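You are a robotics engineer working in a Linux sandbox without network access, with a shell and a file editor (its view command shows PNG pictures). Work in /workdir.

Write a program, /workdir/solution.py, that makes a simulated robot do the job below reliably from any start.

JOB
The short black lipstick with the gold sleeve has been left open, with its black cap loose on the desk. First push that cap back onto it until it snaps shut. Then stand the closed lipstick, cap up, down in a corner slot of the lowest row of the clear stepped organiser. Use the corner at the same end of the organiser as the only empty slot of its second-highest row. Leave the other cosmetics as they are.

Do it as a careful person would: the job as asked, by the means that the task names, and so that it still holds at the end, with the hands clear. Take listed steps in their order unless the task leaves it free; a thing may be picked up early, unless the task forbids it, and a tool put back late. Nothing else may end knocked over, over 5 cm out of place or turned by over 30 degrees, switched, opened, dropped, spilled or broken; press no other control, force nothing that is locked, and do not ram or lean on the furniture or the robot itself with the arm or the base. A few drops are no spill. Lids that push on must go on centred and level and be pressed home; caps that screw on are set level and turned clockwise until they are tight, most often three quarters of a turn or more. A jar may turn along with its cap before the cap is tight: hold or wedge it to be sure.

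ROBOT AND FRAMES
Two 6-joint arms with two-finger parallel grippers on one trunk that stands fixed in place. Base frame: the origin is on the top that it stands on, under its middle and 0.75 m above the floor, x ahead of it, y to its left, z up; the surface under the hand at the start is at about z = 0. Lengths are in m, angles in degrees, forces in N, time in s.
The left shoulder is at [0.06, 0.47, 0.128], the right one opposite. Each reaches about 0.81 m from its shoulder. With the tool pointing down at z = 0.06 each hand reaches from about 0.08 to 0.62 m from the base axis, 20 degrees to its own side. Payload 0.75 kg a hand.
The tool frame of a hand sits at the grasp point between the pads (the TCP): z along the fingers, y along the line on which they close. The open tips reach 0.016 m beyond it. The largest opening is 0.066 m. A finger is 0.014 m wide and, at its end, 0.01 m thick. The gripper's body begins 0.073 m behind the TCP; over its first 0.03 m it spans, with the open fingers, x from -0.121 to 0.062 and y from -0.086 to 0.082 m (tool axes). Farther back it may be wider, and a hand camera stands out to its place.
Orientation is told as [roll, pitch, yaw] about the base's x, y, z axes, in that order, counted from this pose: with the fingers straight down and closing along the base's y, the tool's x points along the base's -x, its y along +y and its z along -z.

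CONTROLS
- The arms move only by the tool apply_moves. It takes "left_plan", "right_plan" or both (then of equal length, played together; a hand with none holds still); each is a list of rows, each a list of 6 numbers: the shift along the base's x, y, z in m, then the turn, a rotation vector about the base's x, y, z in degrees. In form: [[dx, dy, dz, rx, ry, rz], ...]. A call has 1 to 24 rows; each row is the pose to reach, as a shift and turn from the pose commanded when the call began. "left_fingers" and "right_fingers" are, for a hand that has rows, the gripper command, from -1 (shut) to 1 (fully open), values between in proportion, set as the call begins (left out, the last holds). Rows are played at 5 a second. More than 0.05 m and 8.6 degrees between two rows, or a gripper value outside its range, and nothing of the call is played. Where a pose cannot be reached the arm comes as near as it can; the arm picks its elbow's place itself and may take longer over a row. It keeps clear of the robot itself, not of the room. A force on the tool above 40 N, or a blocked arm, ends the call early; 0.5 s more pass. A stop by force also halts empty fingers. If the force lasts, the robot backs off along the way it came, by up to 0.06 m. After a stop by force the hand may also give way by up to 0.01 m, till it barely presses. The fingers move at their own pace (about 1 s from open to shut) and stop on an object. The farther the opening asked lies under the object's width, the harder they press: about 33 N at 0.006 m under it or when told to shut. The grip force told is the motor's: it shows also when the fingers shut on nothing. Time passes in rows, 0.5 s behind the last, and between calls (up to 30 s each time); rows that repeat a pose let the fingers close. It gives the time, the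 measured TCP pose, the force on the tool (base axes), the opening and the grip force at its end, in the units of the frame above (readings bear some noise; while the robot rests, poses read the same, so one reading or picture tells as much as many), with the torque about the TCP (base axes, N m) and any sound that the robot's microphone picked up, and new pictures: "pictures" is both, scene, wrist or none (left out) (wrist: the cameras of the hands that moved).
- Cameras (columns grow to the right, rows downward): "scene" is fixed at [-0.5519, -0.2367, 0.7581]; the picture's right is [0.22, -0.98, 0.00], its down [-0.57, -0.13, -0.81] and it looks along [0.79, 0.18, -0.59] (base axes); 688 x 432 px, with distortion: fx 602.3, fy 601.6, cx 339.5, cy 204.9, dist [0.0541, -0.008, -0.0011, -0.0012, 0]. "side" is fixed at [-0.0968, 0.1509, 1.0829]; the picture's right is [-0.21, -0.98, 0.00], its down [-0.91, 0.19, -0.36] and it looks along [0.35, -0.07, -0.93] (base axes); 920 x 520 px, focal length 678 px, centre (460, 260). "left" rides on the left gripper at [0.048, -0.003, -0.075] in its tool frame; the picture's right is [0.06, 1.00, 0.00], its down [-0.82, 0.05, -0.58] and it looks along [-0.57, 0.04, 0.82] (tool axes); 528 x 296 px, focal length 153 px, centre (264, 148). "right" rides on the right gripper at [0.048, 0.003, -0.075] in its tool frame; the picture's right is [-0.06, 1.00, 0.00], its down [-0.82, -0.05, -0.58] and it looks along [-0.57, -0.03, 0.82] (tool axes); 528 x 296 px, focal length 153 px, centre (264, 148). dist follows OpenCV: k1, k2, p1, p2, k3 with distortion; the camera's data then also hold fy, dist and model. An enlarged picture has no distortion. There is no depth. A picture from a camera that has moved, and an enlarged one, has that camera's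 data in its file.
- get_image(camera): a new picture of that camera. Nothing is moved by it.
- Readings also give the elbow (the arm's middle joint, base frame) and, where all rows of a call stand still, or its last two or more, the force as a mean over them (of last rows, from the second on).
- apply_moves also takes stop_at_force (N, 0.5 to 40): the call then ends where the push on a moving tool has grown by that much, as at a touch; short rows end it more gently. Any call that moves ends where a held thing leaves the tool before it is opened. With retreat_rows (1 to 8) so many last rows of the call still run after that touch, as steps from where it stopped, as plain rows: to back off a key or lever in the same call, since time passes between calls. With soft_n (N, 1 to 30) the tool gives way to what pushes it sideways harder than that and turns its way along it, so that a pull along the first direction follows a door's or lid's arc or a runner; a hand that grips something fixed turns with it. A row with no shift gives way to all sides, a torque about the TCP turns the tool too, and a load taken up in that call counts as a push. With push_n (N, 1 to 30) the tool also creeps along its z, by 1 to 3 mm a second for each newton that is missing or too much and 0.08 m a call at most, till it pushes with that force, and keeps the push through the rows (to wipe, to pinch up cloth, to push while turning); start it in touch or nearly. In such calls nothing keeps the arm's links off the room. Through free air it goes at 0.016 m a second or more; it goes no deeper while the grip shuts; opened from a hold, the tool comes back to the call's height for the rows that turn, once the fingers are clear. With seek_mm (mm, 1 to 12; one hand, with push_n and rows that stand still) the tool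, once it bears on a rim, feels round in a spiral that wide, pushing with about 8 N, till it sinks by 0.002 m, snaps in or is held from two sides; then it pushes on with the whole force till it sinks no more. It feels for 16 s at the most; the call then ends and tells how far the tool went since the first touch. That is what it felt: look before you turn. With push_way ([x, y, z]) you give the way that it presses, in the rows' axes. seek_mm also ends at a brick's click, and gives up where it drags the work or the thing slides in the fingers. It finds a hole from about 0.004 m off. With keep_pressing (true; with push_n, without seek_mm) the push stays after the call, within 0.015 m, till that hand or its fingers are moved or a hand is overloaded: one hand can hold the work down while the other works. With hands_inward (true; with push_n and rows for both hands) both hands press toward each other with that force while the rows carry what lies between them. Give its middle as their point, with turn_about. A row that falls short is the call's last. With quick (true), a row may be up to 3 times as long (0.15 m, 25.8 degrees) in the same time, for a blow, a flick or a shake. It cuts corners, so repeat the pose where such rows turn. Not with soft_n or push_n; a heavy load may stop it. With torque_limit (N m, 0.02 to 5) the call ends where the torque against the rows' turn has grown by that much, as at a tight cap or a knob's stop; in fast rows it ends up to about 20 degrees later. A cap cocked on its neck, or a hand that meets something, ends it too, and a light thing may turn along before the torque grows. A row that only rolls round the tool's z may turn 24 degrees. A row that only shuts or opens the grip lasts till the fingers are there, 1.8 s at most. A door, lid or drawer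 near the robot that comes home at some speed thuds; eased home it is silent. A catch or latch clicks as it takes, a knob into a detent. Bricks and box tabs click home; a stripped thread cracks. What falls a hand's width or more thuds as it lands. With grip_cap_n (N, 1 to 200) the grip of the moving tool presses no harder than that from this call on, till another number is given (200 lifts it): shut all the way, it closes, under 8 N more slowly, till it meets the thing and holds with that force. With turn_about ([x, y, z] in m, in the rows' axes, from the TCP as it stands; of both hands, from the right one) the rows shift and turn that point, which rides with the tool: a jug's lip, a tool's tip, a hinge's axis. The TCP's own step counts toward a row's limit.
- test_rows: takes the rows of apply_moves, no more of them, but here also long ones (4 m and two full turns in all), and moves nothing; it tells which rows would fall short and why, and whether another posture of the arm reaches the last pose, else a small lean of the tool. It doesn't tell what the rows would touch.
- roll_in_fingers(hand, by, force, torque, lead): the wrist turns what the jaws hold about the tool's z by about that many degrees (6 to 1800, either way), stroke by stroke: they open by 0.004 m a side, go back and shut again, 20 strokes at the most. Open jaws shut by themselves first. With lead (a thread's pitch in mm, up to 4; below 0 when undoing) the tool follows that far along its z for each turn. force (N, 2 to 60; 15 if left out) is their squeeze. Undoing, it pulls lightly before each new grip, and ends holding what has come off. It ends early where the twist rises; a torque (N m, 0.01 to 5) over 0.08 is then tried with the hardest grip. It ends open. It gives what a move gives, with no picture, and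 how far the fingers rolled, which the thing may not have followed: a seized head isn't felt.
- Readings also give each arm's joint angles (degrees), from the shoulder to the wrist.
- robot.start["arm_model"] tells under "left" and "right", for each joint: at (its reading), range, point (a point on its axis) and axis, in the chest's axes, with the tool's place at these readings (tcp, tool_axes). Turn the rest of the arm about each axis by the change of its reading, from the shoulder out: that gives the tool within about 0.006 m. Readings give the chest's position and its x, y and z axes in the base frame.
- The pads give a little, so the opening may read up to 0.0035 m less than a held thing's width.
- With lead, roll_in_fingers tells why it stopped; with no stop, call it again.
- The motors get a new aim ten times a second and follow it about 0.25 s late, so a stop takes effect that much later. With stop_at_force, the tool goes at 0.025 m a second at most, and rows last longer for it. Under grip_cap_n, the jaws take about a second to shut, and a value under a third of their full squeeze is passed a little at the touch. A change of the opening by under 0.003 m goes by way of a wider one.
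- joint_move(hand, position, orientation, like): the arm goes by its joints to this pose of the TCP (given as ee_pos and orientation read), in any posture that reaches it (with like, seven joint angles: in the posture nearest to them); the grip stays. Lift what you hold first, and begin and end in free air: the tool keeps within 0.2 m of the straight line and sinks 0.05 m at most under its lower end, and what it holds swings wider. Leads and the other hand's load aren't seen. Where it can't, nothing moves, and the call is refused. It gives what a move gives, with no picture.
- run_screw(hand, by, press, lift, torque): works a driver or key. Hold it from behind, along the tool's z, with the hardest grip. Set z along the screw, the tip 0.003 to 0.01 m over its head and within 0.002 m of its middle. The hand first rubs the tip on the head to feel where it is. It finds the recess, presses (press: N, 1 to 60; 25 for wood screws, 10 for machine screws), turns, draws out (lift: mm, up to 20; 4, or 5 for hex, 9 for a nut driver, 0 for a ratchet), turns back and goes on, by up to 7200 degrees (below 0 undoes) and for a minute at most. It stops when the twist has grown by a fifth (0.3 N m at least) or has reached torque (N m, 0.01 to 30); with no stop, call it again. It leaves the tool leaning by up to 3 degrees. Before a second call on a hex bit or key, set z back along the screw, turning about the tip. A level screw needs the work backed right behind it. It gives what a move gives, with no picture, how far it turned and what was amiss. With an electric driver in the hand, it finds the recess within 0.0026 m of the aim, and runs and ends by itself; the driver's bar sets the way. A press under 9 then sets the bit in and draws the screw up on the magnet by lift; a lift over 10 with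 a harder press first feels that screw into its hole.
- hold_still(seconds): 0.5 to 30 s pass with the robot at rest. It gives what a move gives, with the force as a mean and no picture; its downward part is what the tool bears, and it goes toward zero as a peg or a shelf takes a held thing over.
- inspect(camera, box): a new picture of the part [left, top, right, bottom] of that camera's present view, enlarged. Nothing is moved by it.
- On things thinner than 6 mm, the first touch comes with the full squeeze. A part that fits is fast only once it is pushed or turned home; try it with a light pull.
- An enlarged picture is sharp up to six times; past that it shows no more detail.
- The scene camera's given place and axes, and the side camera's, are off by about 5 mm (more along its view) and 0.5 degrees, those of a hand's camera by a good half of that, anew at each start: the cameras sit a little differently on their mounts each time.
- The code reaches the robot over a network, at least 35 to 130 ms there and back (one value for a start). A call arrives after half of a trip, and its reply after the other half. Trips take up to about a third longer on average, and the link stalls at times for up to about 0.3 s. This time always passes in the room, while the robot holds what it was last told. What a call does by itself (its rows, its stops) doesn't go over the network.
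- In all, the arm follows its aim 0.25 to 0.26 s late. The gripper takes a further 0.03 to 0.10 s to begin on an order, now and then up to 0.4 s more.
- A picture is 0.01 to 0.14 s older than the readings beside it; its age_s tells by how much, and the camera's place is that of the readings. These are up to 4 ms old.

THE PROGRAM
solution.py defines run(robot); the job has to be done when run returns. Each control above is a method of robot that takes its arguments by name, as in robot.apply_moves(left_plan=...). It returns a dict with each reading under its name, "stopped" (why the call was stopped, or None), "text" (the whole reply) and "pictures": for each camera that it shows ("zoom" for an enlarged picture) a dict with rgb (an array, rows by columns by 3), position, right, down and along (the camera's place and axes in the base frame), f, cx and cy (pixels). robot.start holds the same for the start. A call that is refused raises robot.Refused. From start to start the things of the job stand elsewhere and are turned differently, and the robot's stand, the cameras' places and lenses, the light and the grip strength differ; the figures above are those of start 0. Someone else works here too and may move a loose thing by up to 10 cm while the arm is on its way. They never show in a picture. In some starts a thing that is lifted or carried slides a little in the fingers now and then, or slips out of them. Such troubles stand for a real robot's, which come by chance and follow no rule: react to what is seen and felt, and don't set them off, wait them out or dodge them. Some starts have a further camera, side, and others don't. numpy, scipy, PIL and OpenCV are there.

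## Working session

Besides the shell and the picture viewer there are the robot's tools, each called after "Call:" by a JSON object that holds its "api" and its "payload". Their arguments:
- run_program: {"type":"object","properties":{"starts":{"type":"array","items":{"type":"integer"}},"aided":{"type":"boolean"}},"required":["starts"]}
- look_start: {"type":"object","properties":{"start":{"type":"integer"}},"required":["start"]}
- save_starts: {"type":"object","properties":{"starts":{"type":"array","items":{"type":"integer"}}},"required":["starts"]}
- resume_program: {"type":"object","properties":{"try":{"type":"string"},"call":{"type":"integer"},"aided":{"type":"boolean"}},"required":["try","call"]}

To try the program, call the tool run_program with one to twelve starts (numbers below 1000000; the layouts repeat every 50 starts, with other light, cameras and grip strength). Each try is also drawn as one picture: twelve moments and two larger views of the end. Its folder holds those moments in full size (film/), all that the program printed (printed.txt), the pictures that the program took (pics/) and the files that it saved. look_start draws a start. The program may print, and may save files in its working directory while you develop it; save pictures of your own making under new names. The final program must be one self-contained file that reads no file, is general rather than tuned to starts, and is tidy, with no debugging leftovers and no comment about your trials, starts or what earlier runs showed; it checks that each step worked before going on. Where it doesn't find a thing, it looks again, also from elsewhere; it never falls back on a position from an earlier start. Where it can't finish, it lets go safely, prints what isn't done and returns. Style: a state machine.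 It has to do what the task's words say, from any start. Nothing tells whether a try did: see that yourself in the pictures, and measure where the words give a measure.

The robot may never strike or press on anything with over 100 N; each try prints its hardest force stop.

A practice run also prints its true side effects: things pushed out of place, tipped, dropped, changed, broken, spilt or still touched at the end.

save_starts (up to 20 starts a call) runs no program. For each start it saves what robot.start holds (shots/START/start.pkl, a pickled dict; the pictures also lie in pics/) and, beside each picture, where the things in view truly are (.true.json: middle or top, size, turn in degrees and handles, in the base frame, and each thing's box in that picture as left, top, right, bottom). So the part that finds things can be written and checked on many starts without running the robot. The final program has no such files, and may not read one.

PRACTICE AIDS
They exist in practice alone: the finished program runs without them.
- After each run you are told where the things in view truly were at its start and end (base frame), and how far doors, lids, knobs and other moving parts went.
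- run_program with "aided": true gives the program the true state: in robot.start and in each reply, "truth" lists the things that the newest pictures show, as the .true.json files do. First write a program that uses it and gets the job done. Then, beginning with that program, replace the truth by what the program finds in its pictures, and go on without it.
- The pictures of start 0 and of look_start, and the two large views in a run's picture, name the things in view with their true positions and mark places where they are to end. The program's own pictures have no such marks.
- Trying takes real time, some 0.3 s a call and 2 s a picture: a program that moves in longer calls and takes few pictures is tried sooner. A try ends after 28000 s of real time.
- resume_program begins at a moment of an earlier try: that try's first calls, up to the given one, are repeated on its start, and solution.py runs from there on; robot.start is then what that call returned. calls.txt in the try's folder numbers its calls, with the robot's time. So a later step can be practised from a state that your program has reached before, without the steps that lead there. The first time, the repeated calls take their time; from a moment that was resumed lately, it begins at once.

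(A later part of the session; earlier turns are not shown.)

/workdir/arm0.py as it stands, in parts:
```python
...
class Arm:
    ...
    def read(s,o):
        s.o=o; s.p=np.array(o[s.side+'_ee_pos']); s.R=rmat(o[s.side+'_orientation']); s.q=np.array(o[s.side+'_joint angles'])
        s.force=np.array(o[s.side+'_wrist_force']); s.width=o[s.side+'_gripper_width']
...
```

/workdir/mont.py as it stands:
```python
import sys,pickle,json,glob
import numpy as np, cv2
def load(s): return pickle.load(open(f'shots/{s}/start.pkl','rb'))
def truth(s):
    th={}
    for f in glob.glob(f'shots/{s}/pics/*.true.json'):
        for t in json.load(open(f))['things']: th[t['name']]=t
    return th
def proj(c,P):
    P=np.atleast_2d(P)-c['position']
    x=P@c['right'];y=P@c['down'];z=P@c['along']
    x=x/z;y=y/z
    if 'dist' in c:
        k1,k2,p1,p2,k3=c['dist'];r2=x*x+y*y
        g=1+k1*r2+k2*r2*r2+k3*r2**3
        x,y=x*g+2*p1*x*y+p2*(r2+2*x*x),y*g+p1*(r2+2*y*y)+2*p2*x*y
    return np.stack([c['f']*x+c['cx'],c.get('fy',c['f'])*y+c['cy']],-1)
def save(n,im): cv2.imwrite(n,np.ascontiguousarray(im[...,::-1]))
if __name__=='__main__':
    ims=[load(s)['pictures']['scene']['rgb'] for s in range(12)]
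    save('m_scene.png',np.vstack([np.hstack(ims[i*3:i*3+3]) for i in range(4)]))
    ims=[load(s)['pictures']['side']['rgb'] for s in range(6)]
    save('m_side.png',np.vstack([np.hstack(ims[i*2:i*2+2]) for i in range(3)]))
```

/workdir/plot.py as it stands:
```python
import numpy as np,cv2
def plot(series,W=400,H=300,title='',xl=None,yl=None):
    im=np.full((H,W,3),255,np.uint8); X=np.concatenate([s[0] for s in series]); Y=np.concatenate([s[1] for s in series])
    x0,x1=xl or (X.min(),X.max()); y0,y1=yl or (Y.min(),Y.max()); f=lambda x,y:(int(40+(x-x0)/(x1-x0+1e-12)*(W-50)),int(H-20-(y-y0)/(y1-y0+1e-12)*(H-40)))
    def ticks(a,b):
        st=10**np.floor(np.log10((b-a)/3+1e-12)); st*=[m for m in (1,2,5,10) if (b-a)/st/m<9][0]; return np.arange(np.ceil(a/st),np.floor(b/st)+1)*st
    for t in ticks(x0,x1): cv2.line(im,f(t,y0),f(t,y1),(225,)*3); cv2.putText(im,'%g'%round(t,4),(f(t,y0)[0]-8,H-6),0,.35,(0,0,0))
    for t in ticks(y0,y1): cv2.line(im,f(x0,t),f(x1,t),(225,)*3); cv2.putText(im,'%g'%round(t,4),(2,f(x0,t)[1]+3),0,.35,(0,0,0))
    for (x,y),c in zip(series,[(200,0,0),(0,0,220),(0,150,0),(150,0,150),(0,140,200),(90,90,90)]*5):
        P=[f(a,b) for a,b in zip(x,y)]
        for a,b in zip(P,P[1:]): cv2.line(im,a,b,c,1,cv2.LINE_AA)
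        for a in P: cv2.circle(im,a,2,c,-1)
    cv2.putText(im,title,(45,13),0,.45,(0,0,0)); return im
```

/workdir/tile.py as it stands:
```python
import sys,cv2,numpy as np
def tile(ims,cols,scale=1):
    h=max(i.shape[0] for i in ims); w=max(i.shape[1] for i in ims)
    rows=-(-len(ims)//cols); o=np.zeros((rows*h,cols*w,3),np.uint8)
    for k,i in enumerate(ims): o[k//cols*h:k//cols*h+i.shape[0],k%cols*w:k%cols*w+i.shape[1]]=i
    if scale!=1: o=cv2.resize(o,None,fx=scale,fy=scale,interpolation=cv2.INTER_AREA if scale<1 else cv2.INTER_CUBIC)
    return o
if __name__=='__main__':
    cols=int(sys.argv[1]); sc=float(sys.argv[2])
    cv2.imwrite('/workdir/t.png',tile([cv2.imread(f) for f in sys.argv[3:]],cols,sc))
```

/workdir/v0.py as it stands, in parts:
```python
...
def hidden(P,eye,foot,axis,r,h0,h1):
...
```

Call:
{"api": "run_program", "payload": {"starts": [9,6], "aided": true}}

```text
start 9: the program ran to its end; ended at 196 s after 96 calls; force stops 0; side effects: none; picture: runs/016_start9/film.png
truly, at the start (base frame, m): black lipstick middle [0.141, -0.153, 0.014], turned 133.0 degrees; front row sixth slot top [0.35, -0.18, 0.003], turned -89.0 degrees; plastic sticker wallet middle [0.353, 0.474, 0.014], turned -72.0 degrees; canister lid middle [0.494, 0.618, 0.108], turned -30.0 degrees; purple exercise book middle [0.33, 0.442, 0.01], turned -85.0 degrees; colourful sticker magazine middle [0.351, 0.415, 0.006], turned -87.0 degrees; lower puzzle magazine middle [0.343, 0.419, 0.002], turned -87.0 degrees; white charger cord middle [0.498, 0.566, 0.039]; white charger plug middle [0.573, 0.494, 0.087], turned -131.0 degrees; lamp head middle [0.55, 0.62, 0.153], turned to -0.1 degrees (shut -15.0, open 50.0); yellow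 lamb figure middle [0.526, 0.424, 0.026], turned -55.0 degrees; mint pen cap middle [0.566, 0.321, 0.13], turned -59.0 degrees; red and white canister middle [0.494, 0.618, 0.056], turned -30.0 degrees; clear green box lid middle [0.592, 0.434, 0.073], turned to -0.0 degrees (shut 0.0, open 115.0); clear jar lid middle [0.584, 0.497, 0.055], turned -90.0 degrees; sweet tub lid middle [0.451, -0.58, 0.109], turned -128.0 degrees
truly, at the end (base frame, m): black lipstick middle [0.141, -0.153, 0.014], turned 133.0 degrees; front row sixth slot top [0.35, -0.18, 0.003], turned -89.0 degrees; black lipstick sleeve middle [0.141, -0.153, 0.039], turned to -0.0 degrees (shut 0.0, open 300.0); black lipstick bullet middle [0.141, -0.153, 0.038], slid to -0.0 (shut 0.0, open 0.014); black lipstick cap middle [0.13, -0.05, 0.021], turned -90.0 degrees; red and white lipstick cap middle [0.233, -0.067, 0.01], turned 174.0 degrees; plastic sticker wallet middle [0.353, 0.474, 0.014], turned -72.0 degrees; red and white lipstick middle [0.237, -0.031, 0.01], turned 174.0 degrees; canister lid middle [0.494, 0.618, 0.108], turned -30.0 degrees; frosted pink lip gloss middle [0.279, -0.142, 0.009], turned -171.0 degrees; purple exercise book middle [0.33, 0.442, 0.01], turned -85.0 degrees; lilac lip gloss middle [0.266, -0.055, 0.008], turned -6.0 degrees; colourful sticker magazine middle [0.351, 0.415, 0.006], turned -87.0 degrees; lower puzzle magazine middle [0.343, 0.419, 0.002], turned -87.0 degrees; frosted pink lip gloss wand middle [0.282, -0.159, 0.009], turned -171.0 degrees; white charger cord middle [0.498, 0.566, 0.039]
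truly, parts that move: lamp head turns from -15 (shut) to 50 (open) degrees: -0.1 at the start, -0.1 to -0.1 on the way, -0.1 at the end; clear green box lid turns from 0 (shut) to 115 (open) degrees: -0 at the start, -0 to -0 on the way, -0 at the end; black lipstick sleeve turns from 0 (shut) to 300 (open) degrees: -0 at the start, -0 to -0 on the way, -0 at the end; black lipstick bullet slides from 0 (shut) to 14 (open) mm: -0 at the start, -0 to -0 on the way, -0 at the end

start 6: the program ran to its end; ended at 187 s after 96 calls; force stops 0; side effects: none; picture: runs/016_start6/film.png
truly, at the start (base frame, m): black lipstick middle [0.073, -0.143, 0.014], turned 142.0 degrees; front row sixth slot top [0.35, -0.18, 0.003], turned -89.0 degrees; plastic sticker wallet middle [0.353, 0.474, 0.014], turned -72.0 degrees; canister lid middle [0.494, 0.618, 0.108], turned -30.0 degrees; purple exercise book middle [0.33, 0.442, 0.01], turned -85.0 degrees; colourful sticker magazine middle [0.351, 0.415, 0.006], turned -87.0 degrees; lower puzzle magazine middle [0.343, 0.419, 0.002], turned -87.0 degrees; white charger cord middle [0.498, 0.566, 0.039]; lamp head middle [0.55, 0.62, 0.153], turned to -0.1 degrees (shut -15.0, open 50.0); white charger plug middle [0.573, 0.494, 0.087], turned -131.0 degrees; yellow lamb figure middle [0.526, 0.424, 0.026], turned -55.0 degrees; red and white canister middle [0.494, 0.618, 0.056], turned -30.0 degrees; mint pen cap middle [0.566, 0.321, 0.13], turned -59.0 degrees; clear green box lid middle [0.592, 0.434, 0.073], turned to -0.0 degrees (shut 0.0, open 115.0); clear jar lid middle [0.584, 0.497, 0.055], turned -90.0 degrees; round hamster figure middle [0.546, 0.354, 0.048], turned -62.0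 degrees
truly, at the end (base frame, m): black lipstick middle [0.073, -0.143, 0.014], turned 142.0 degrees; front row sixth slot top [0.35, -0.18, 0.003], turned -89.0 degrees; black lipstick sleeve middle [0.073, -0.143, 0.039], turned to -0.0 degrees (shut 0.0, open 300.0); black lipstick bullet middle [0.073, -0.143, 0.038], slid to -0.0 (shut 0.0, open 0.014); black lipstick cap middle [0.13, -0.05, 0.021], turned -90.0 degrees; red and white lipstick cap middle [0.233, -0.067, 0.01], turned 174.0 degrees; plastic sticker wallet middle [0.353, 0.474, 0.014], turned -72.0 degrees; canister lid middle [0.494, 0.618, 0.108], turned -30.0 degrees; red and white lipstick middle [0.237, -0.031, 0.01], turned 174.0 degrees; purple exercise book middle [0.33, 0.442, 0.01], turned -85.0 degrees; colourful sticker magazine middle [0.351, 0.415, 0.006], turned -87.0 degrees; frosted pink lip gloss middle [0.279, -0.142, 0.009], turned -171.0 degrees; lilac lip gloss middle [0.266, -0.055, 0.008], turned -6.0 degrees; white charger cord middle [0.498, 0.566, 0.039]; lower puzzle magazine middle [0.343, 0.419, 0.002], turned -87.0 degrees; lamp head middle [0.55, 0.62, 0.153], turned to -0.1 degrees (shut -15.0, open 50.0)
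truly, parts that move: lamp head turns from -15 (shut) to 50 (open) degrees: -0.1 at the start, -0.1 to -0.1 on the way, -0.1 at the end; clear green box lid turns from 0 (shut) to 115 (open) degrees: -0 at the start, -0 to -0 on the way, -0 at the end; black lipstick sleeve turns from 0 (shut) to 300 (open) degrees: -0 at the start, -0 to -0 on the way, -0 at the end; black lipstick bullet slides from 0 (shut) to 14 (open) mm: -0 at the start, -0 to -0 on the way, -0 at the end
```

```bash
cd /workdir; cat > k5.py <<'E'
import pickle,sys,numpy as np,cv2
from tile import tile
from plot import plot
ims=[]
def sc(series,title):
    W,H=420,330
    X=np.concatenate([s[0] for s in series]); Y=np.concatenate([s[1] for s in series])
    return plot([([x],[y]) for s in series[:1] for x,y in zip(*s)][:1]+[],W,H,title,(X.min(),X.max()),(Y.min(),Y.max())),(X.min(),X.max(),Y.min(),Y.max(),W,H)
for j in range(6):
    ser=[]
    for s in (9,6):
        o=pickle.load(open(f'runs/016_start{s}/id.pkl','rb'))
        for n in (3,7):
            e=[x for x in o if x[0]==n]; ser.append((np.degrees([x[1][j] for x in e]),np.degrees([x[2][j] for x in e])))
    im,(x0,x1,y0,y1,W,H)=sc(ser,f'j{j}')
    for (X,Y),c in zip(ser,[(255,150,150),(200,0,0),(150,150,255),(0,0,200)]):
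        for x,y in zip(X,Y): cv2.circle(im,(int(40+(x-x0)/(x1-x0)*(W-50)),int(H-20-(y-y0)/(y1-y0)*(H-40))),2,c,-1)
    ims.append(im)
cv2.imwrite('t.png',tile(ims,3))
for s in (9,6):
    o=pickle.load(open(f'runs/016_start{s}/id.pkl','rb')); print(np.degrees([x[3] for x in o[::8]]).round(2))
E
python3 k5.py
```

```text
[[ 0.04 -0.48 -0.52  0.04 -0.05  0.03]
 [-0.06 -0.62 -0.21  0.01 -0.08  0.03]
 [-0.01 -0.62 -0.3  -0.08  0.   -0.05]
 [-0.04 -0.51 -0.33 -0.01 -0.08  0.04]
 [ 0.04 -0.45 -0.19 -0.06 -0.1  -0.01]
 [ 0.03 -0.44 -0.13  0.04 -0.04 -0.08]
 [-0.06 -0.58 -0.31 -0.07  0.12 -0.07]
 [ 0.02 -0.66 -0.36 -0.22  0.06  0.04]
 [-0.03 -0.74 -0.17 -0.23 -0.02 -0.02]
 [ 0.1  -0.68 -0.05 -0.21  0.06  0.15]
 [ 0.06 -0.82 -0.2  -0.13  0.03  0.07]
 [ 0.1  -0.75 -0.16 -0.21  0.05  0.1 ]]
[[ 0.01 -0.58 -0.39  0.01 -0.03  0.16]
 [-0.02 -0.51 -0.35 -0.02  0.05  0.03]
 [-0.08 -0.57 -0.13 -0.01  0.05 -0.08]
 [-0.05 -0.6  -0.25  0.07  0.04 -0.07]
 [-0.05 -0.63 -0.27 -0.03  0.09 -0.02]
 [ 0.   -0.61 -0.22 -0.05  0.01  0.  ]
 [-0.01 -0.76 -0.38 -0.13  0.08 -0.03]
 [ 0.   -0.77 -0.18 -0.24  0.11 -0.08]
 [-0.03 -0.68 -0.16 -0.18 -0.03 -0.13]
 [ 0.05 -0.81 -0.18 -0.27 -0.04  0.  ]
 [ 0.03 -0.86 -0.31 -0.21  0.   -0.07]
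 [-0.   -0.66 -0.51 -0.15  0.1  -0.02]]
```

View /workdir/t.png

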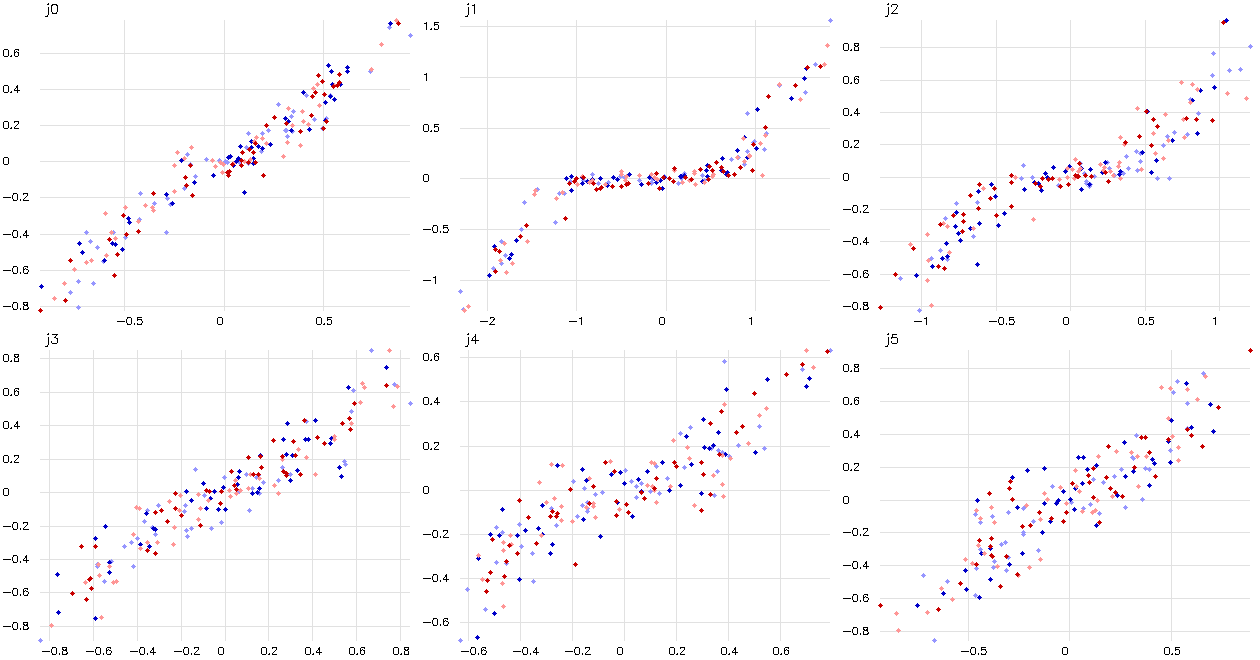

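```bash
cd /workdir; mkdir -p old; mv a?.py e?.py e1?.py k?.py c?.py arm0.py v0.py devlib.py old/ ; rm -f cal.pkl m_*.png t1.png; df -h . | tail -1
cat > p0_head.py <<'E'
"""Caps the open black lipstick and stands it in the organiser, with the right arm."""
from typing import NamedTuple

import cv2
import numpy as np
from scipy.ndimage import gaussian_filter1d
from scipy.spatial.transform import Rotation

MM = 0.001
UP = np.array([0.0, 0.0, 1.0])

# The lipstick and its cap.
BODY_RADIUS = 9.7 * MM
SLEEVE_RADIUS = 7.5 * MM
BASE_HEIGHT = 28 * MM
OPEN_HEIGHT = 50 * MM
CAP_HEIGHT = 41 * MM
CLOSED_HEIGHT = BASE_HEIGHT + CAP_HEIGHT

E
cat > p1_geo.py <<'E'

# ---------------------------------------------------------------- geometry

def norm(v):
    return np.linalg.norm(v, axis=-1)


def unit(v):
    return v / np.maximum(norm(v), 1e-12)[..., None]


def dot(a, b):
    return (a * b).sum(-1)


def across(v, axis=UP):
    """The part of v that is square to the axis."""
    return v - dot(v, axis)[..., None] * axis


def rotation(vector):
    return Rotation.from_rotvec(vector).as_matrix()


def turn_between(start, end):
    return Rotation.from_matrix(end @ start.T).as_rotvec()


def angle_between(a, b):
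    return np.degrees(np.arctan2(norm(np.cross(a, b)), a @ b))


def aligning(a, b):
    """The least rotation that takes direction a to direction b."""
    return rotation(unit(np.cross(a, b)) * np.radians(angle_between(a, b)))


def tool_axes(yaw, lean=0.0, roll=0.0):
    """Tool orientation; a positive lean brings the wrist over to the camera's side."""
    turned = Rotation.from_euler("xyz", [roll, -lean, yaw], degrees=True)
    return turned.as_matrix() @ np.diag([-1.0, 1.0, -1.0])


class Pose(NamedTuple):
    """Place and axes (as columns) of the tool."""
    p: np.ndarray
    R: np.ndarray

    def shifted(self, by):
        return Pose(self.p + by, self.R)


class Rod(NamedTuple):
    """A round thing: the middle of its lower end and its axis."""
    foot: np.ndarray
    axis: np.ndarray

    def at(self, height):
        return self.foot + height * self.axis

    def into(self, tool):
        return Rod((self.foot - tool.p) @ tool.R, self.axis @ tool.R)

    def out_of(self, tool):
        return Rod(tool.p + tool.R @ self.foot, tool.R @ self.axis)

    def hides(self, points, eye, radius, low, high):
        """Which points a cylinder on this axis covers, seen from the eye."""
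        start, way = points - self.foot, eye - points
        flat_start, flat_way = across(start, self.axis), across(way, self.axis)
        a, b = dot(flat_way, flat_way) + 1e-15, dot(flat_start, flat_way)
        root = np.sqrt(np.maximum(b * b - a * (dot(flat_start, flat_start) - radius ** 2), 0))
        ends = [(h - start @ self.axis) / (way @ self.axis + 1e-12) for h in (low, high)]
        enters = np.maximum(np.maximum((-b - root) / a, np.minimum(*ends)), 0.002)
        return enters < np.minimum((-b + root) / a, np.maximum(*ends))


class View:
    """A picture with its camera."""

    def __init__(self, picture):
        self.rgb = np.asarray(picture["rgb"], np.float32)
        self.size = np.array(self.rgb.shape[1::-1])
        self.eye = np.array(picture["position"], float)
        self.axes = Rotation.from_matrix(
            [picture["right"], picture["down"], picture["along"]]).as_matrix()
        self.focal = np.array([picture["f"], picture.get("fy") or picture["f"]], float)
        self.centre = np.array([picture["cx"], picture["cy"]]) - 0.5
        self.distortion = picture.get("dist")
        self.grey = self.rgb.mean(2)
        self.gold = self.rgb[..., 0] - self.rgb[..., 2]

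    def project(self, points):
        local = (points - self.eye) @ self.axes.T
        flat = local[..., :2] / np.maximum(local[..., 2:], 1e-3)
        if self.distortion is not None:
            k1, k2, p1, p2, k3 = self.distortion
            r2 = np.minimum(dot(flat, flat), 4.0)[..., None]
            gain = 1 + r2 * (k1 + r2 * (k2 + r2 * k3)) + 2 * (flat @ [p2, p1])[..., None]
            flat = flat * gain + r2 * np.array([p2, p1])
        return flat * self.focal + self.centre

    def shows(self, pixels, margin=3):
        return ((pixels > margin) & (pixels < self.size - 1 - margin)).all(-1)

    def pixel_size(self, point):
        return (point - self.eye) @ self.axes[2] / self.focal[0]


def sample(image, pixels):
    """The image's values at the pixels, interpolated."""
    flat = pixels.reshape(-1, 2).astype(np.float32)
    rows = np.resize(flat, (len(flat) // 4096 + 1, 4096, 2))
    values = cv2.remap(image, rows, None, cv2.INTER_LINEAR, borderMode=cv2.BORDER_REPLICATE)
    return values.ravel()[:len(flat)].reshape(pixels.shape[:-1])

E
cat > p2_round.py <<'E'

# ---------------------------------------------------------------- finding the cap and the lipstick

DARK, BRIGHT, GOLD = (1, 0), (-1, 0), (0, -1)  # how grey and gold change outward over an edge


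class Shape:
    """The visible edges of a round thing, seen from above its top.

    Each edge is (part, radius, height or span of heights, rounding, contrast), in mm. The part
    is the near or the far arc of a circle, or the two sides of a cylinder.
    """

    def __init__(self, height, edges, core=None):
        self.height, self.core = height, core
        rows = []
        for index, (part, radius, span, rounding, contrast) in enumerate(edges):
            heights = np.resize(np.linspace(np.min(span), np.max(span), 16), 32)
            for t, z in zip(np.linspace(0, 1, 32), heights):
                share, turn = {"near": (1.9 * t - 0.95, 0),
                               "far": (1 - 2 * t, 2 * np.pi * t),
                               "side": (np.sign(t - 0.5), 0)}[part]
                rows.append((index, part == "side", share, turn,
                             radius * MM, z * MM, rounding * MM, *contrast))
        self.table = np.array(rows)

    def outline(self, foot, axis, eye, every=1):
        """Edge points with their tangents, outward normals and contrasts, for one or many feet."""
        table = self.table[every // 2::every]
        side, share, turn, radius, height, rounding = table.T[1:7, :, None]
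        foot = foot[..., None, :]
        toward = across(eye - foot, axis)
        bearing = share * np.arccos(np.minimum(radius / norm(toward)[..., None], 1)) + turn
        outward = np.cos(bearing) * unit(toward) + np.sin(bearing) * np.cross(axis, unit(toward))
        points = foot + radius * outward + height * axis
        tangents = np.where(side > 0, axis, np.cross(axis, outward))
        normals = unit(np.cross(tangents, points - eye))
        normals *= np.sign(dot(normals, outward))[..., None]
        points = points + rounding * normals
        seen = np.ones(points.shape[:-1], bool)
        if self.core:
            covered = Rod(foot, axis).hides(points, eye, *self.core)
            seen = ~(covered & (radius[:, 0] > self.core[0]))
        return points, tangents, normals, table[:, 7:], seen


CAP = Shape(CAP_HEIGHT, [("near", 9.4, 0.3, 0.3, DARK),
                         ("side", 9.7, (2, 39), 0, DARK),
                         ("far", 8.45, 39.7, 1.25, DARK)])
OPEN = Shape(OPEN_HEIGHT, [("near", 8.3, 1.7, 1.4, DARK),
                           ("side", 9.7, (3, 27), 0, DARK),
                           ("far", 8.9, 27.1, 0.8, DARK),
                           ("near", 7.65, 28, 0, BRIGHT),
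                           ("side", 7.45, (33, 49), 0, GOLD),
                           ("far", 7.2, 49.5, 0.4, GOLD)],
             core=(8.2 * MM, BASE_HEIGHT, OPEN_HEIGHT))
CLOSED = Shape(CLOSED_HEIGHT, [("near", 8.3, 1.7, 1.4, DARK),
                               ("side", 9.7, (3, 27), 0, DARK),
                               ("side", 9.7, (30, 67), 0, DARK),
                               ("far", 8.45, 67.7, 1.25, DARK)])


def likeness(view, shape, feet, axis, gap, hidden=None):
    """How well the picture shows the shape at each foot, from its contrast across the outline."""
    points, _, normals, contrast, seen = shape.outline(feet, axis, view.eye, every=4)
    inner, outer = view.project(points - gap * normals), view.project(points + gap * normals)
    blur = max(0.3 * gap / view.pixel_size(feet.mean(0)), 0.4)
    grey = cv2.GaussianBlur(np.log(view.grey + 12), (0, 0), blur)
    gold = cv2.GaussianBlur(view.gold / (view.grey + 12), (0, 0), blur)
    step = sum(contrast[:, k] * (sample(image, outer) - sample(image, inner))
               for k, image in enumerate((grey / 0.6, gold / 0.25)))
    if hidden:
        seen = seen & ~hidden(points, view.eye)
    return (np.clip(step, -1, 1) * seen * view.shows(outer)).sum(-1) / np.maximum(seen.sum(-1), 1)


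def search(view, shape, guess, radius, hidden=None, count=1):
    """The likeliest places of the shape within the radius of a guess, as (likeness, rod)."""
    gap = max(2.2 * MM, 1.3 * view.pixel_size(guess.foot))
    steps = np.arange(-radius, radius, 0.6 * gap)
    feet = guess.foot + np.stack(np.meshgrid(steps, steps, [0.0]), -1).reshape(-1, 3)
    body = view.project(feet + 8 * MM * guess.axis + 7 * MM * unit(across(view.eye - feet)))
    dark = sample(view.grey, body) < 0.55 * np.percentile(view.grey, 75)
    feet = feet[dark & view.shows(body)]
    if not len(feet):
        return []
    scores = likeness(view, shape, feet, guess.axis, gap, hidden)
    found = []
    while len(found) < count and scores.max() > 0.4:
        best = scores.argmax()
        near = norm(feet - feet[best]) < 2 * gap
        weights = near * np.maximum(scores - scores[best] + 0.08, 0)
        found.append((scores[best], Rod(weights @ feet / weights.sum(), guess.axis)))
        scores[norm(feet - feet[best]) < 2 * BODY_RADIUS] = 0
    return found


def edge_offsets(view, points, tangents, normals, contrast, reach):
    """Per point: pixels to the nearest fitting edge, pixels per metre that way, and a weight."""
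    pixels = view.project(points)
    along = unit(view.project(points + 1e-4 * tangents) - pixels)
    out = along[:, ::-1] * [1, -1]
    scale = dot(view.project(points + 1e-4 * normals) - pixels, out) / 1e-4
    out *= np.sign(scale)[:, None]
    steps = np.arange(-reach - 3, reach + 3.01, 0.5)
    grid = (pixels[:, None, None] + steps[:, None, None] * out[:, None, None]
            + np.array([[-1.5], [0], [1.5]]) * along[:, None, None])
    profile = sum(contrast[:, [k]] * sample(image, grid).mean(2)
                  for k, image in enumerate((view.grey, view.gold)))
    slope = 2 * gaussian_filter1d(profile, 1.4, axis=1, order=1)
    peaks = (slope >= np.roll(slope, 1, 1)) & (slope >= np.roll(slope, -1, 1))
    merit = np.where(np.abs(steps) > reach, -1e9, peaks * slope * np.exp(-0.5 * (steps / reach) ** 2))
    rows, best = np.arange(len(points)), merit.argmax(1)
    before, top, after = (slope[rows, best + k] for k in (-1, 0, 1))
    fine = 0.5 * (before - after) / np.minimum(before - 2 * top + after, -1e-6)
    weight = np.minimum(top / 12, 1) * (peaks[rows, best] & (top > 2.0) & view.shows(pixels))
    return steps[best] + 0.5 * np.clip(fine, -1, 1), np.abs(scale), weight


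def fit(view, shape, guess, hidden=None, slack=2 * MM, tilt=10.0):
    """Fits the outline to the picture's edges; gives the rod and the share of edges that agree."""
    foot, axis = guess
    widest = max(slack / view.pixel_size(foot), 2.0)
    for reach in [*np.geomspace(widest, 2.0, 5), 2.0]:
        points, tangents, normals, contrast, seen = shape.outline(foot, axis, view.eye)
        offsets, scale, weight = edge_offsets(view, points, tangents, normals, contrast, reach)
        if hidden:
            seen = seen & ~hidden(points, view.eye)
        hinges = np.linalg.svd(axis[None])[2][1:]
        jacobian = np.c_[normals, np.cross(points - foot, normals) @ hinges.T] * scale[:, None]
        prior = np.diag([1e4] * 3 + [np.radians(tilt) ** -2] * 2)
        pull = np.r_[guess.foot - foot, hinges @ np.cross(axis, guess.axis)]
        step = np.zeros(5)
        for _ in range(6):
            trust = weight * seen / (1 + ((offsets - jacobian @ step) / (0.2 * reach)) ** 2)
            step = np.linalg.solve(jacobian.T @ (jacobian * trust[:, None]) + prior,
                                   jacobian.T @ (trust * offsets) + prior @ pull)
        foot, axis = foot + step[:3], rotation(step[3:] @ hinges) @ axis
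    agree = (weight > 0) & (np.abs(offsets - jacobian @ step) < 1.2)
    return Rod(foot, axis), (agree & seen).sum() / max(seen.sum(), 30)

E
cat > lib.py <<'E'
import glob
for _f in sorted(glob.glob('/workdir/p[0-9]_*.py')): exec(compile(open(_f).read(),_f,'exec'))
from mont import load,truth
from tile import tile
import pickle,time
np.set_printoptions(precision=2,suppress=True,linewidth=220)
E
cat > t1.py <<'E'
from lib import *
for s in range(40):
    d=load(s); th=truth(s); lp=np.array(th['black lipstick']['centre'])*[1,1,0]
    sl=th.get('front row sixth slot'); 
    line=f'{s:2d}'
    for cam in ('scene','side'):
        v=View(d['pictures'][cam]); t=time.time()
        for sh,nm in ((CAP,'cap'),(OPEN,'lip')):
            r=search(v,sh,Rod(np.array([.15,-.15,0]),UP),.35,count=3)
            def ok(f):
                if nm=='lip': return norm(f-lp)<.022
                return min(norm(f-[x,y,0]) for x in (.13,.08) for y in (-.05,-.1))<.022 and norm(f-lp)>.022
            line+=f' | {nm} '+' '.join(('*' if ok(q.foot) else ' ')+'%.2f'%sc for sc,q in r).ljust(17)
    print(line,'%.1f'%(time.time()-t))
E
python3 t1.py
```

```text
/dev/vda        252G  2.0G   80G   3% /
 0 | cap *1.00  0.87  0.61 | lip *0.96  0.43       | cap *0.94  0.83  0.76 | lip *0.91  0.60  0.59 6.0
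 1 | cap *1.00  0.87  0.83 | lip *0.96  0.81  0.62 | cap *0.97  0.86  0.74 | lip *0.90  0.65  0.54 3.6
 2 | cap *1.00  0.89  0.80 | lip *0.95  0.60  0.60 | cap  0.95 *0.89  0.87 | lip *0.93  0.63  0.62 8.0
 3 | cap *1.00  0.87  0.62 | lip *0.94  0.58  0.49 | cap *0.99  0.89  0.83 | lip *0.95  0.68  0.61 3.3
 4 | cap *1.00  0.87  0.63 | lip *0.96  0.41       | cap *0.97  0.86  0.79 | lip *0.94  0.68  0.54 6.2
 5 | cap *1.00  0.91  0.88 | lip *0.94  0.74  0.65 | cap *0.97  0.88  0.85 | lip *0.93  0.64  0.55 3.9
 6 | cap *1.00  0.90  0.74 | lip *0.95  0.65  0.60 | cap *0.99  0.91  0.71 | lip *0.77  0.60  0.57 2.6
 7 | cap *1.00  0.81  0.69 | lip *0.96  0.60  0.56 | cap *1.00  0.96  0.74 | lip *0.96  0.66  0.63 4.6
 8 | cap *1.00  0.86  0.60 | lip *0.96             | cap *0.97  0.93  0.90 | lip *0.96  0.74  0.73 2.7
 9 | cap *1.00  0.87  0.76 | lip *0.95  0.68  0.61 | cap *1.00  0.93  0.70 | lip *0.85  0.60  0.57 5.6
10 | cap *1.00  0.79  0.79 | lip *0.94  0.63  0.55 | cap *0.98  0.84  0.74 | lip *0.96  0.60  0.59 5.1
11 | cap *1.00  0.86  0.61 | lip *0.97  0.43       | cap *1.00  0.87  0.61 | lip *0.91  0.58  0.56 5.6
12 | cap *1.00  0.86  0.60 | lip *0.94  0.61  0.53 | cap *0.98  0.95  0.79 | lip *0.98  0.66  0.58 4.0
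13 | cap *1.00  0.87  0.56 | lip *0.97             | cap *1.00  0.88  0.73 | lip *0.85  0.60  0.54 7.8
14 | cap *1.00  0.87  0.66 | lip *0.88  0.60  0.56 | cap *0.91  0.84  0.65 | lip *0.94  0.65  0.58 6.6
15 | cap *1.00  0.82  0.63 | lip *0.95  0.42       | cap *0.99  0.89  0.64 | lip *0.94  0.54  0.54 3.1
16 | cap *1.00  0.84  0.82 | lip *0.96  0.69  0.63 | cap  0.96 *0.93  0.80 | lip *0.96  0.64  0.56 5.4
17 | cap *1.00  0.82  0.79 | lip *0.96  0.52  0.52 | cap *0.92  0.81  0.76 | lip *0.84  0.65  0.64 5.6
18 | cap *1.00  0.91  0.84 | lip *0.99  0.72  0.67 | cap *0.95  0.88  0.66 | lip *0.90  0.60  0.52 6.2
19 | cap *1.00  0.68  0.53 | lip *0.96  0.42       | cap *0.91  0.81  0.72 | lip *0.92  0.48  0.48 7.5
20 | cap *1.00  0.82  0.58 | lip *0.98  0.40       | cap *0.92  0.85  0.72 | lip *0.95  0.63  0.57 4.8
21 | cap *1.00  0.84  0.57 | lip *0.96  0.42       | cap *0.92  0.77  0.71 | lip *0.84  0.71  0.68 7.1
22 | cap *1.00  0.91  0.84 | lip *0.92  0.67  0.63 | cap *1.00  0.85  0.59 | lip *0.92  0.58  0.57 3.3
23 | cap *1.00  0.77  0.73 | lip *0.97  0.56  0.43 | cap *1.00  0.78  0.70 | lip *0.90  0.56  0.54 4.5
24 | cap *1.00  0.90  0.59 | lip *0.94  0.48  0.43 | cap *0.99  0.78  0.54 | lip *0.94  0.59  0.55 7.6
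25 | cap *1.00  0.85  0.57 | lip *0.97             | cap *0.99  0.91  0.78 | lip *0.89  0.65  0.55 5.3
26 | cap *1.00  0.89  0.61 | lip *0.96             | cap *1.00  0.92  0.87 | lip *0.93  0.65  0.54 9.1
27 | cap *1.00  0.82  0.74 | lip *0.94  0.60  0.42 | cap *0.89  0.81  0.73 | lip *0.93  0.75  0.57 6.4
28 | cap *1.00  0.86  0.81 | lip *0.95  0.77  0.53 | cap *0.95  0.87  0.66 | lip *0.93  0.58  0.54 5.3
29 | cap *1.00  0.85  0.55 | lip *0.94  0.52  0.45 | cap  0.88 *0.88  0.63 | lip *0.92  0.62  0.52 7.2
30 | cap *1.00  0.86  0.85 | lip *0.90  0.55  0.55 | cap  0.97 *0.94  0.69 | lip *0.95  0.65  0.51 5.1
31 | cap *1.00  0.80  0.71 | lip *0.91  0.66  0.57 | cap  0.96 *0.90  0.78 | lip *0.94  0.61  0.60 4.0
32 | cap *1.00  0.82  0.65 | lip *0.95  0.46  0.44 | cap *0.90  0.83  0.79 | lip *0.91  0.63  0.60 4.7
33 | cap *1.00  0.85  0.58 | lip *0.97  0.43       | cap  0.94 *0.89  0.74 | lip *0.95  0.58  0.56 6.8
34 | cap *1.00  0.90  0.89 | lip *0.93  0.66  0.58 | cap *0.98  0.96  0.85 | lip *0.96  0.70  0.64 5.7
35 | cap *1.00  0.86  0.84 | lip *0.94  0.74  0.62 | cap *1.00  0.96  0.76 | lip *0.93  0.73  0.60 2.2
36 | cap *1.00  0.82  0.56 | lip *0.95             | cap *0.96  0.91  0.69 | lip *0.94  0.56  0.55 4.2
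37 | cap *1.00  0.85  0.58 | lip *0.97  0.40       | cap *1.00  0.97  0.77 | lip *0.95  0.67  0.61 1.8
38 | cap *1.00  0.93  0.90 | lip *0.92  0.76  0.61 | cap  0.93 *0.91  0.68 | lip *0.96  0.62  0.48 5.3
39 | cap *1.00  0.79  0.59 | lip *0.96  0.41       | cap *1.00  0.77  0.66 | lip *0.82  0.52  0.50 3.5
```

```bash
cd /workdir; python3 - <<'E'
import pickle,glob,json
log=pickle.load(open('runs/013_start9/log.pkl','rb'))
seen=set()
for r in ('013_start9','010_start9','009_start9','008_start9','005_start4','004_start0'):
  try: log=pickle.load(open(f'runs/{r}/log.pkl','rb'))
  except Exception as e: print(r,e); continue
  for n,k,o in log:
    if n=='inspect':
        b=k['box']; key=(k['camera'],b[2]-b[0],b[3]-b[1])
        if key not in seen: seen.add(key); z=o['pictures']['zoom']; print(key,z['rgb'].shape,z['f'],z['cx'],z['cy'],z['along'])
    if n=='test_rows' and o['text'][:40] not in seen: seen.add(o['text'][:40]); print(o)
    if o.get('stopped') and o['stopped'][:20] not in seen: seen.add(o['stopped'][:20]); print(r,k.keys(),o['stopped'])
    if o.get('heard'): print(r,{a:b for a,b in k.items() if 'plan' not in a},o['text'])
E
```

```text
('right', 124, 70) (296, 528, 3) 647.9 272.5 308.7 [ 0.5691 -0.037  -0.8215]
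('right', 156, 88) (296, 528, 3) 515.4 264.0 211.9 [ 0.5819 -0.0254 -0.8129]
('right', 180, 100) (296, 528, 3) 449.5 261.1 244.8 [ 0.7531 -0.2212 -0.6196]
('scene', 114, 72) (433, 688, 3) 3632.1 202.1 -350.9 [ 0.7588  0.1564 -0.6323]
('right', 264, 148) (296, 528, 3) 306.4 220.0 216.0 [ 0.5638 -0.0435 -0.8248]
('right', 132, 74) (296, 528, 3) 612.9 280.0 328.0 [ 0.5638 -0.0434 -0.8247]
('scene', 220, 140) (433, 688, 3) 1863.9 194.4 268.6 [ 0.7588  0.1564 -0.6323]
('side', 220, 140) (520, 920, 3) 2486.5 422.9 -408.6 [-0.0477  0.017  -0.9987]
('side', 152, 86) (520, 920, 3) 4047.7 756.3 -749.8 [-0.0477  0.017  -0.9987]
('scene', 260, 160) (433, 688, 3) 1603.6 51.9 178.9 [ 0.8436  0.2159 -0.4917]
('side', 260, 160) (520, 920, 3) 2321.6 824.0 68.2 [-0.1503  0.0253 -0.9883]
('right', 176, 100) (296, 528, 3) 453.5 264.0 180.6 [ 0.5671 -0.0381 -0.8228]
('scene', 117, 90) (433, 688, 3) 2903.7 377.4 -285.0 [ 0.7892  0.1777 -0.5878]
('scene', 195, 150) (433, 688, 3) 1739.0 217.2 193.0 [ 0.7892  0.1777 -0.5878]
('side', 117, 90) (520, 920, 3) 3917.6 -138.0 -173.3 [ 0.3514 -0.0739 -0.9333]
('side', 195, 150) (520, 920, 3) 2350.6 135.9 516.5 [ 0.3514 -0.0739 -0.9333]
('right', 88, 88) (296, 528, 3) 515.4 196.7 272.5 [ 0.4327  0.3778 -0.8185]
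('right', 88, 50) (296, 528, 3) 907.1 145.6 367.0 [ 0.4327  0.378  -0.8184]
('right', 160, 120) (296, 528, 3) 378.0 207.3 229.4 [ 0.5792 -0.0215 -0.8149]
```

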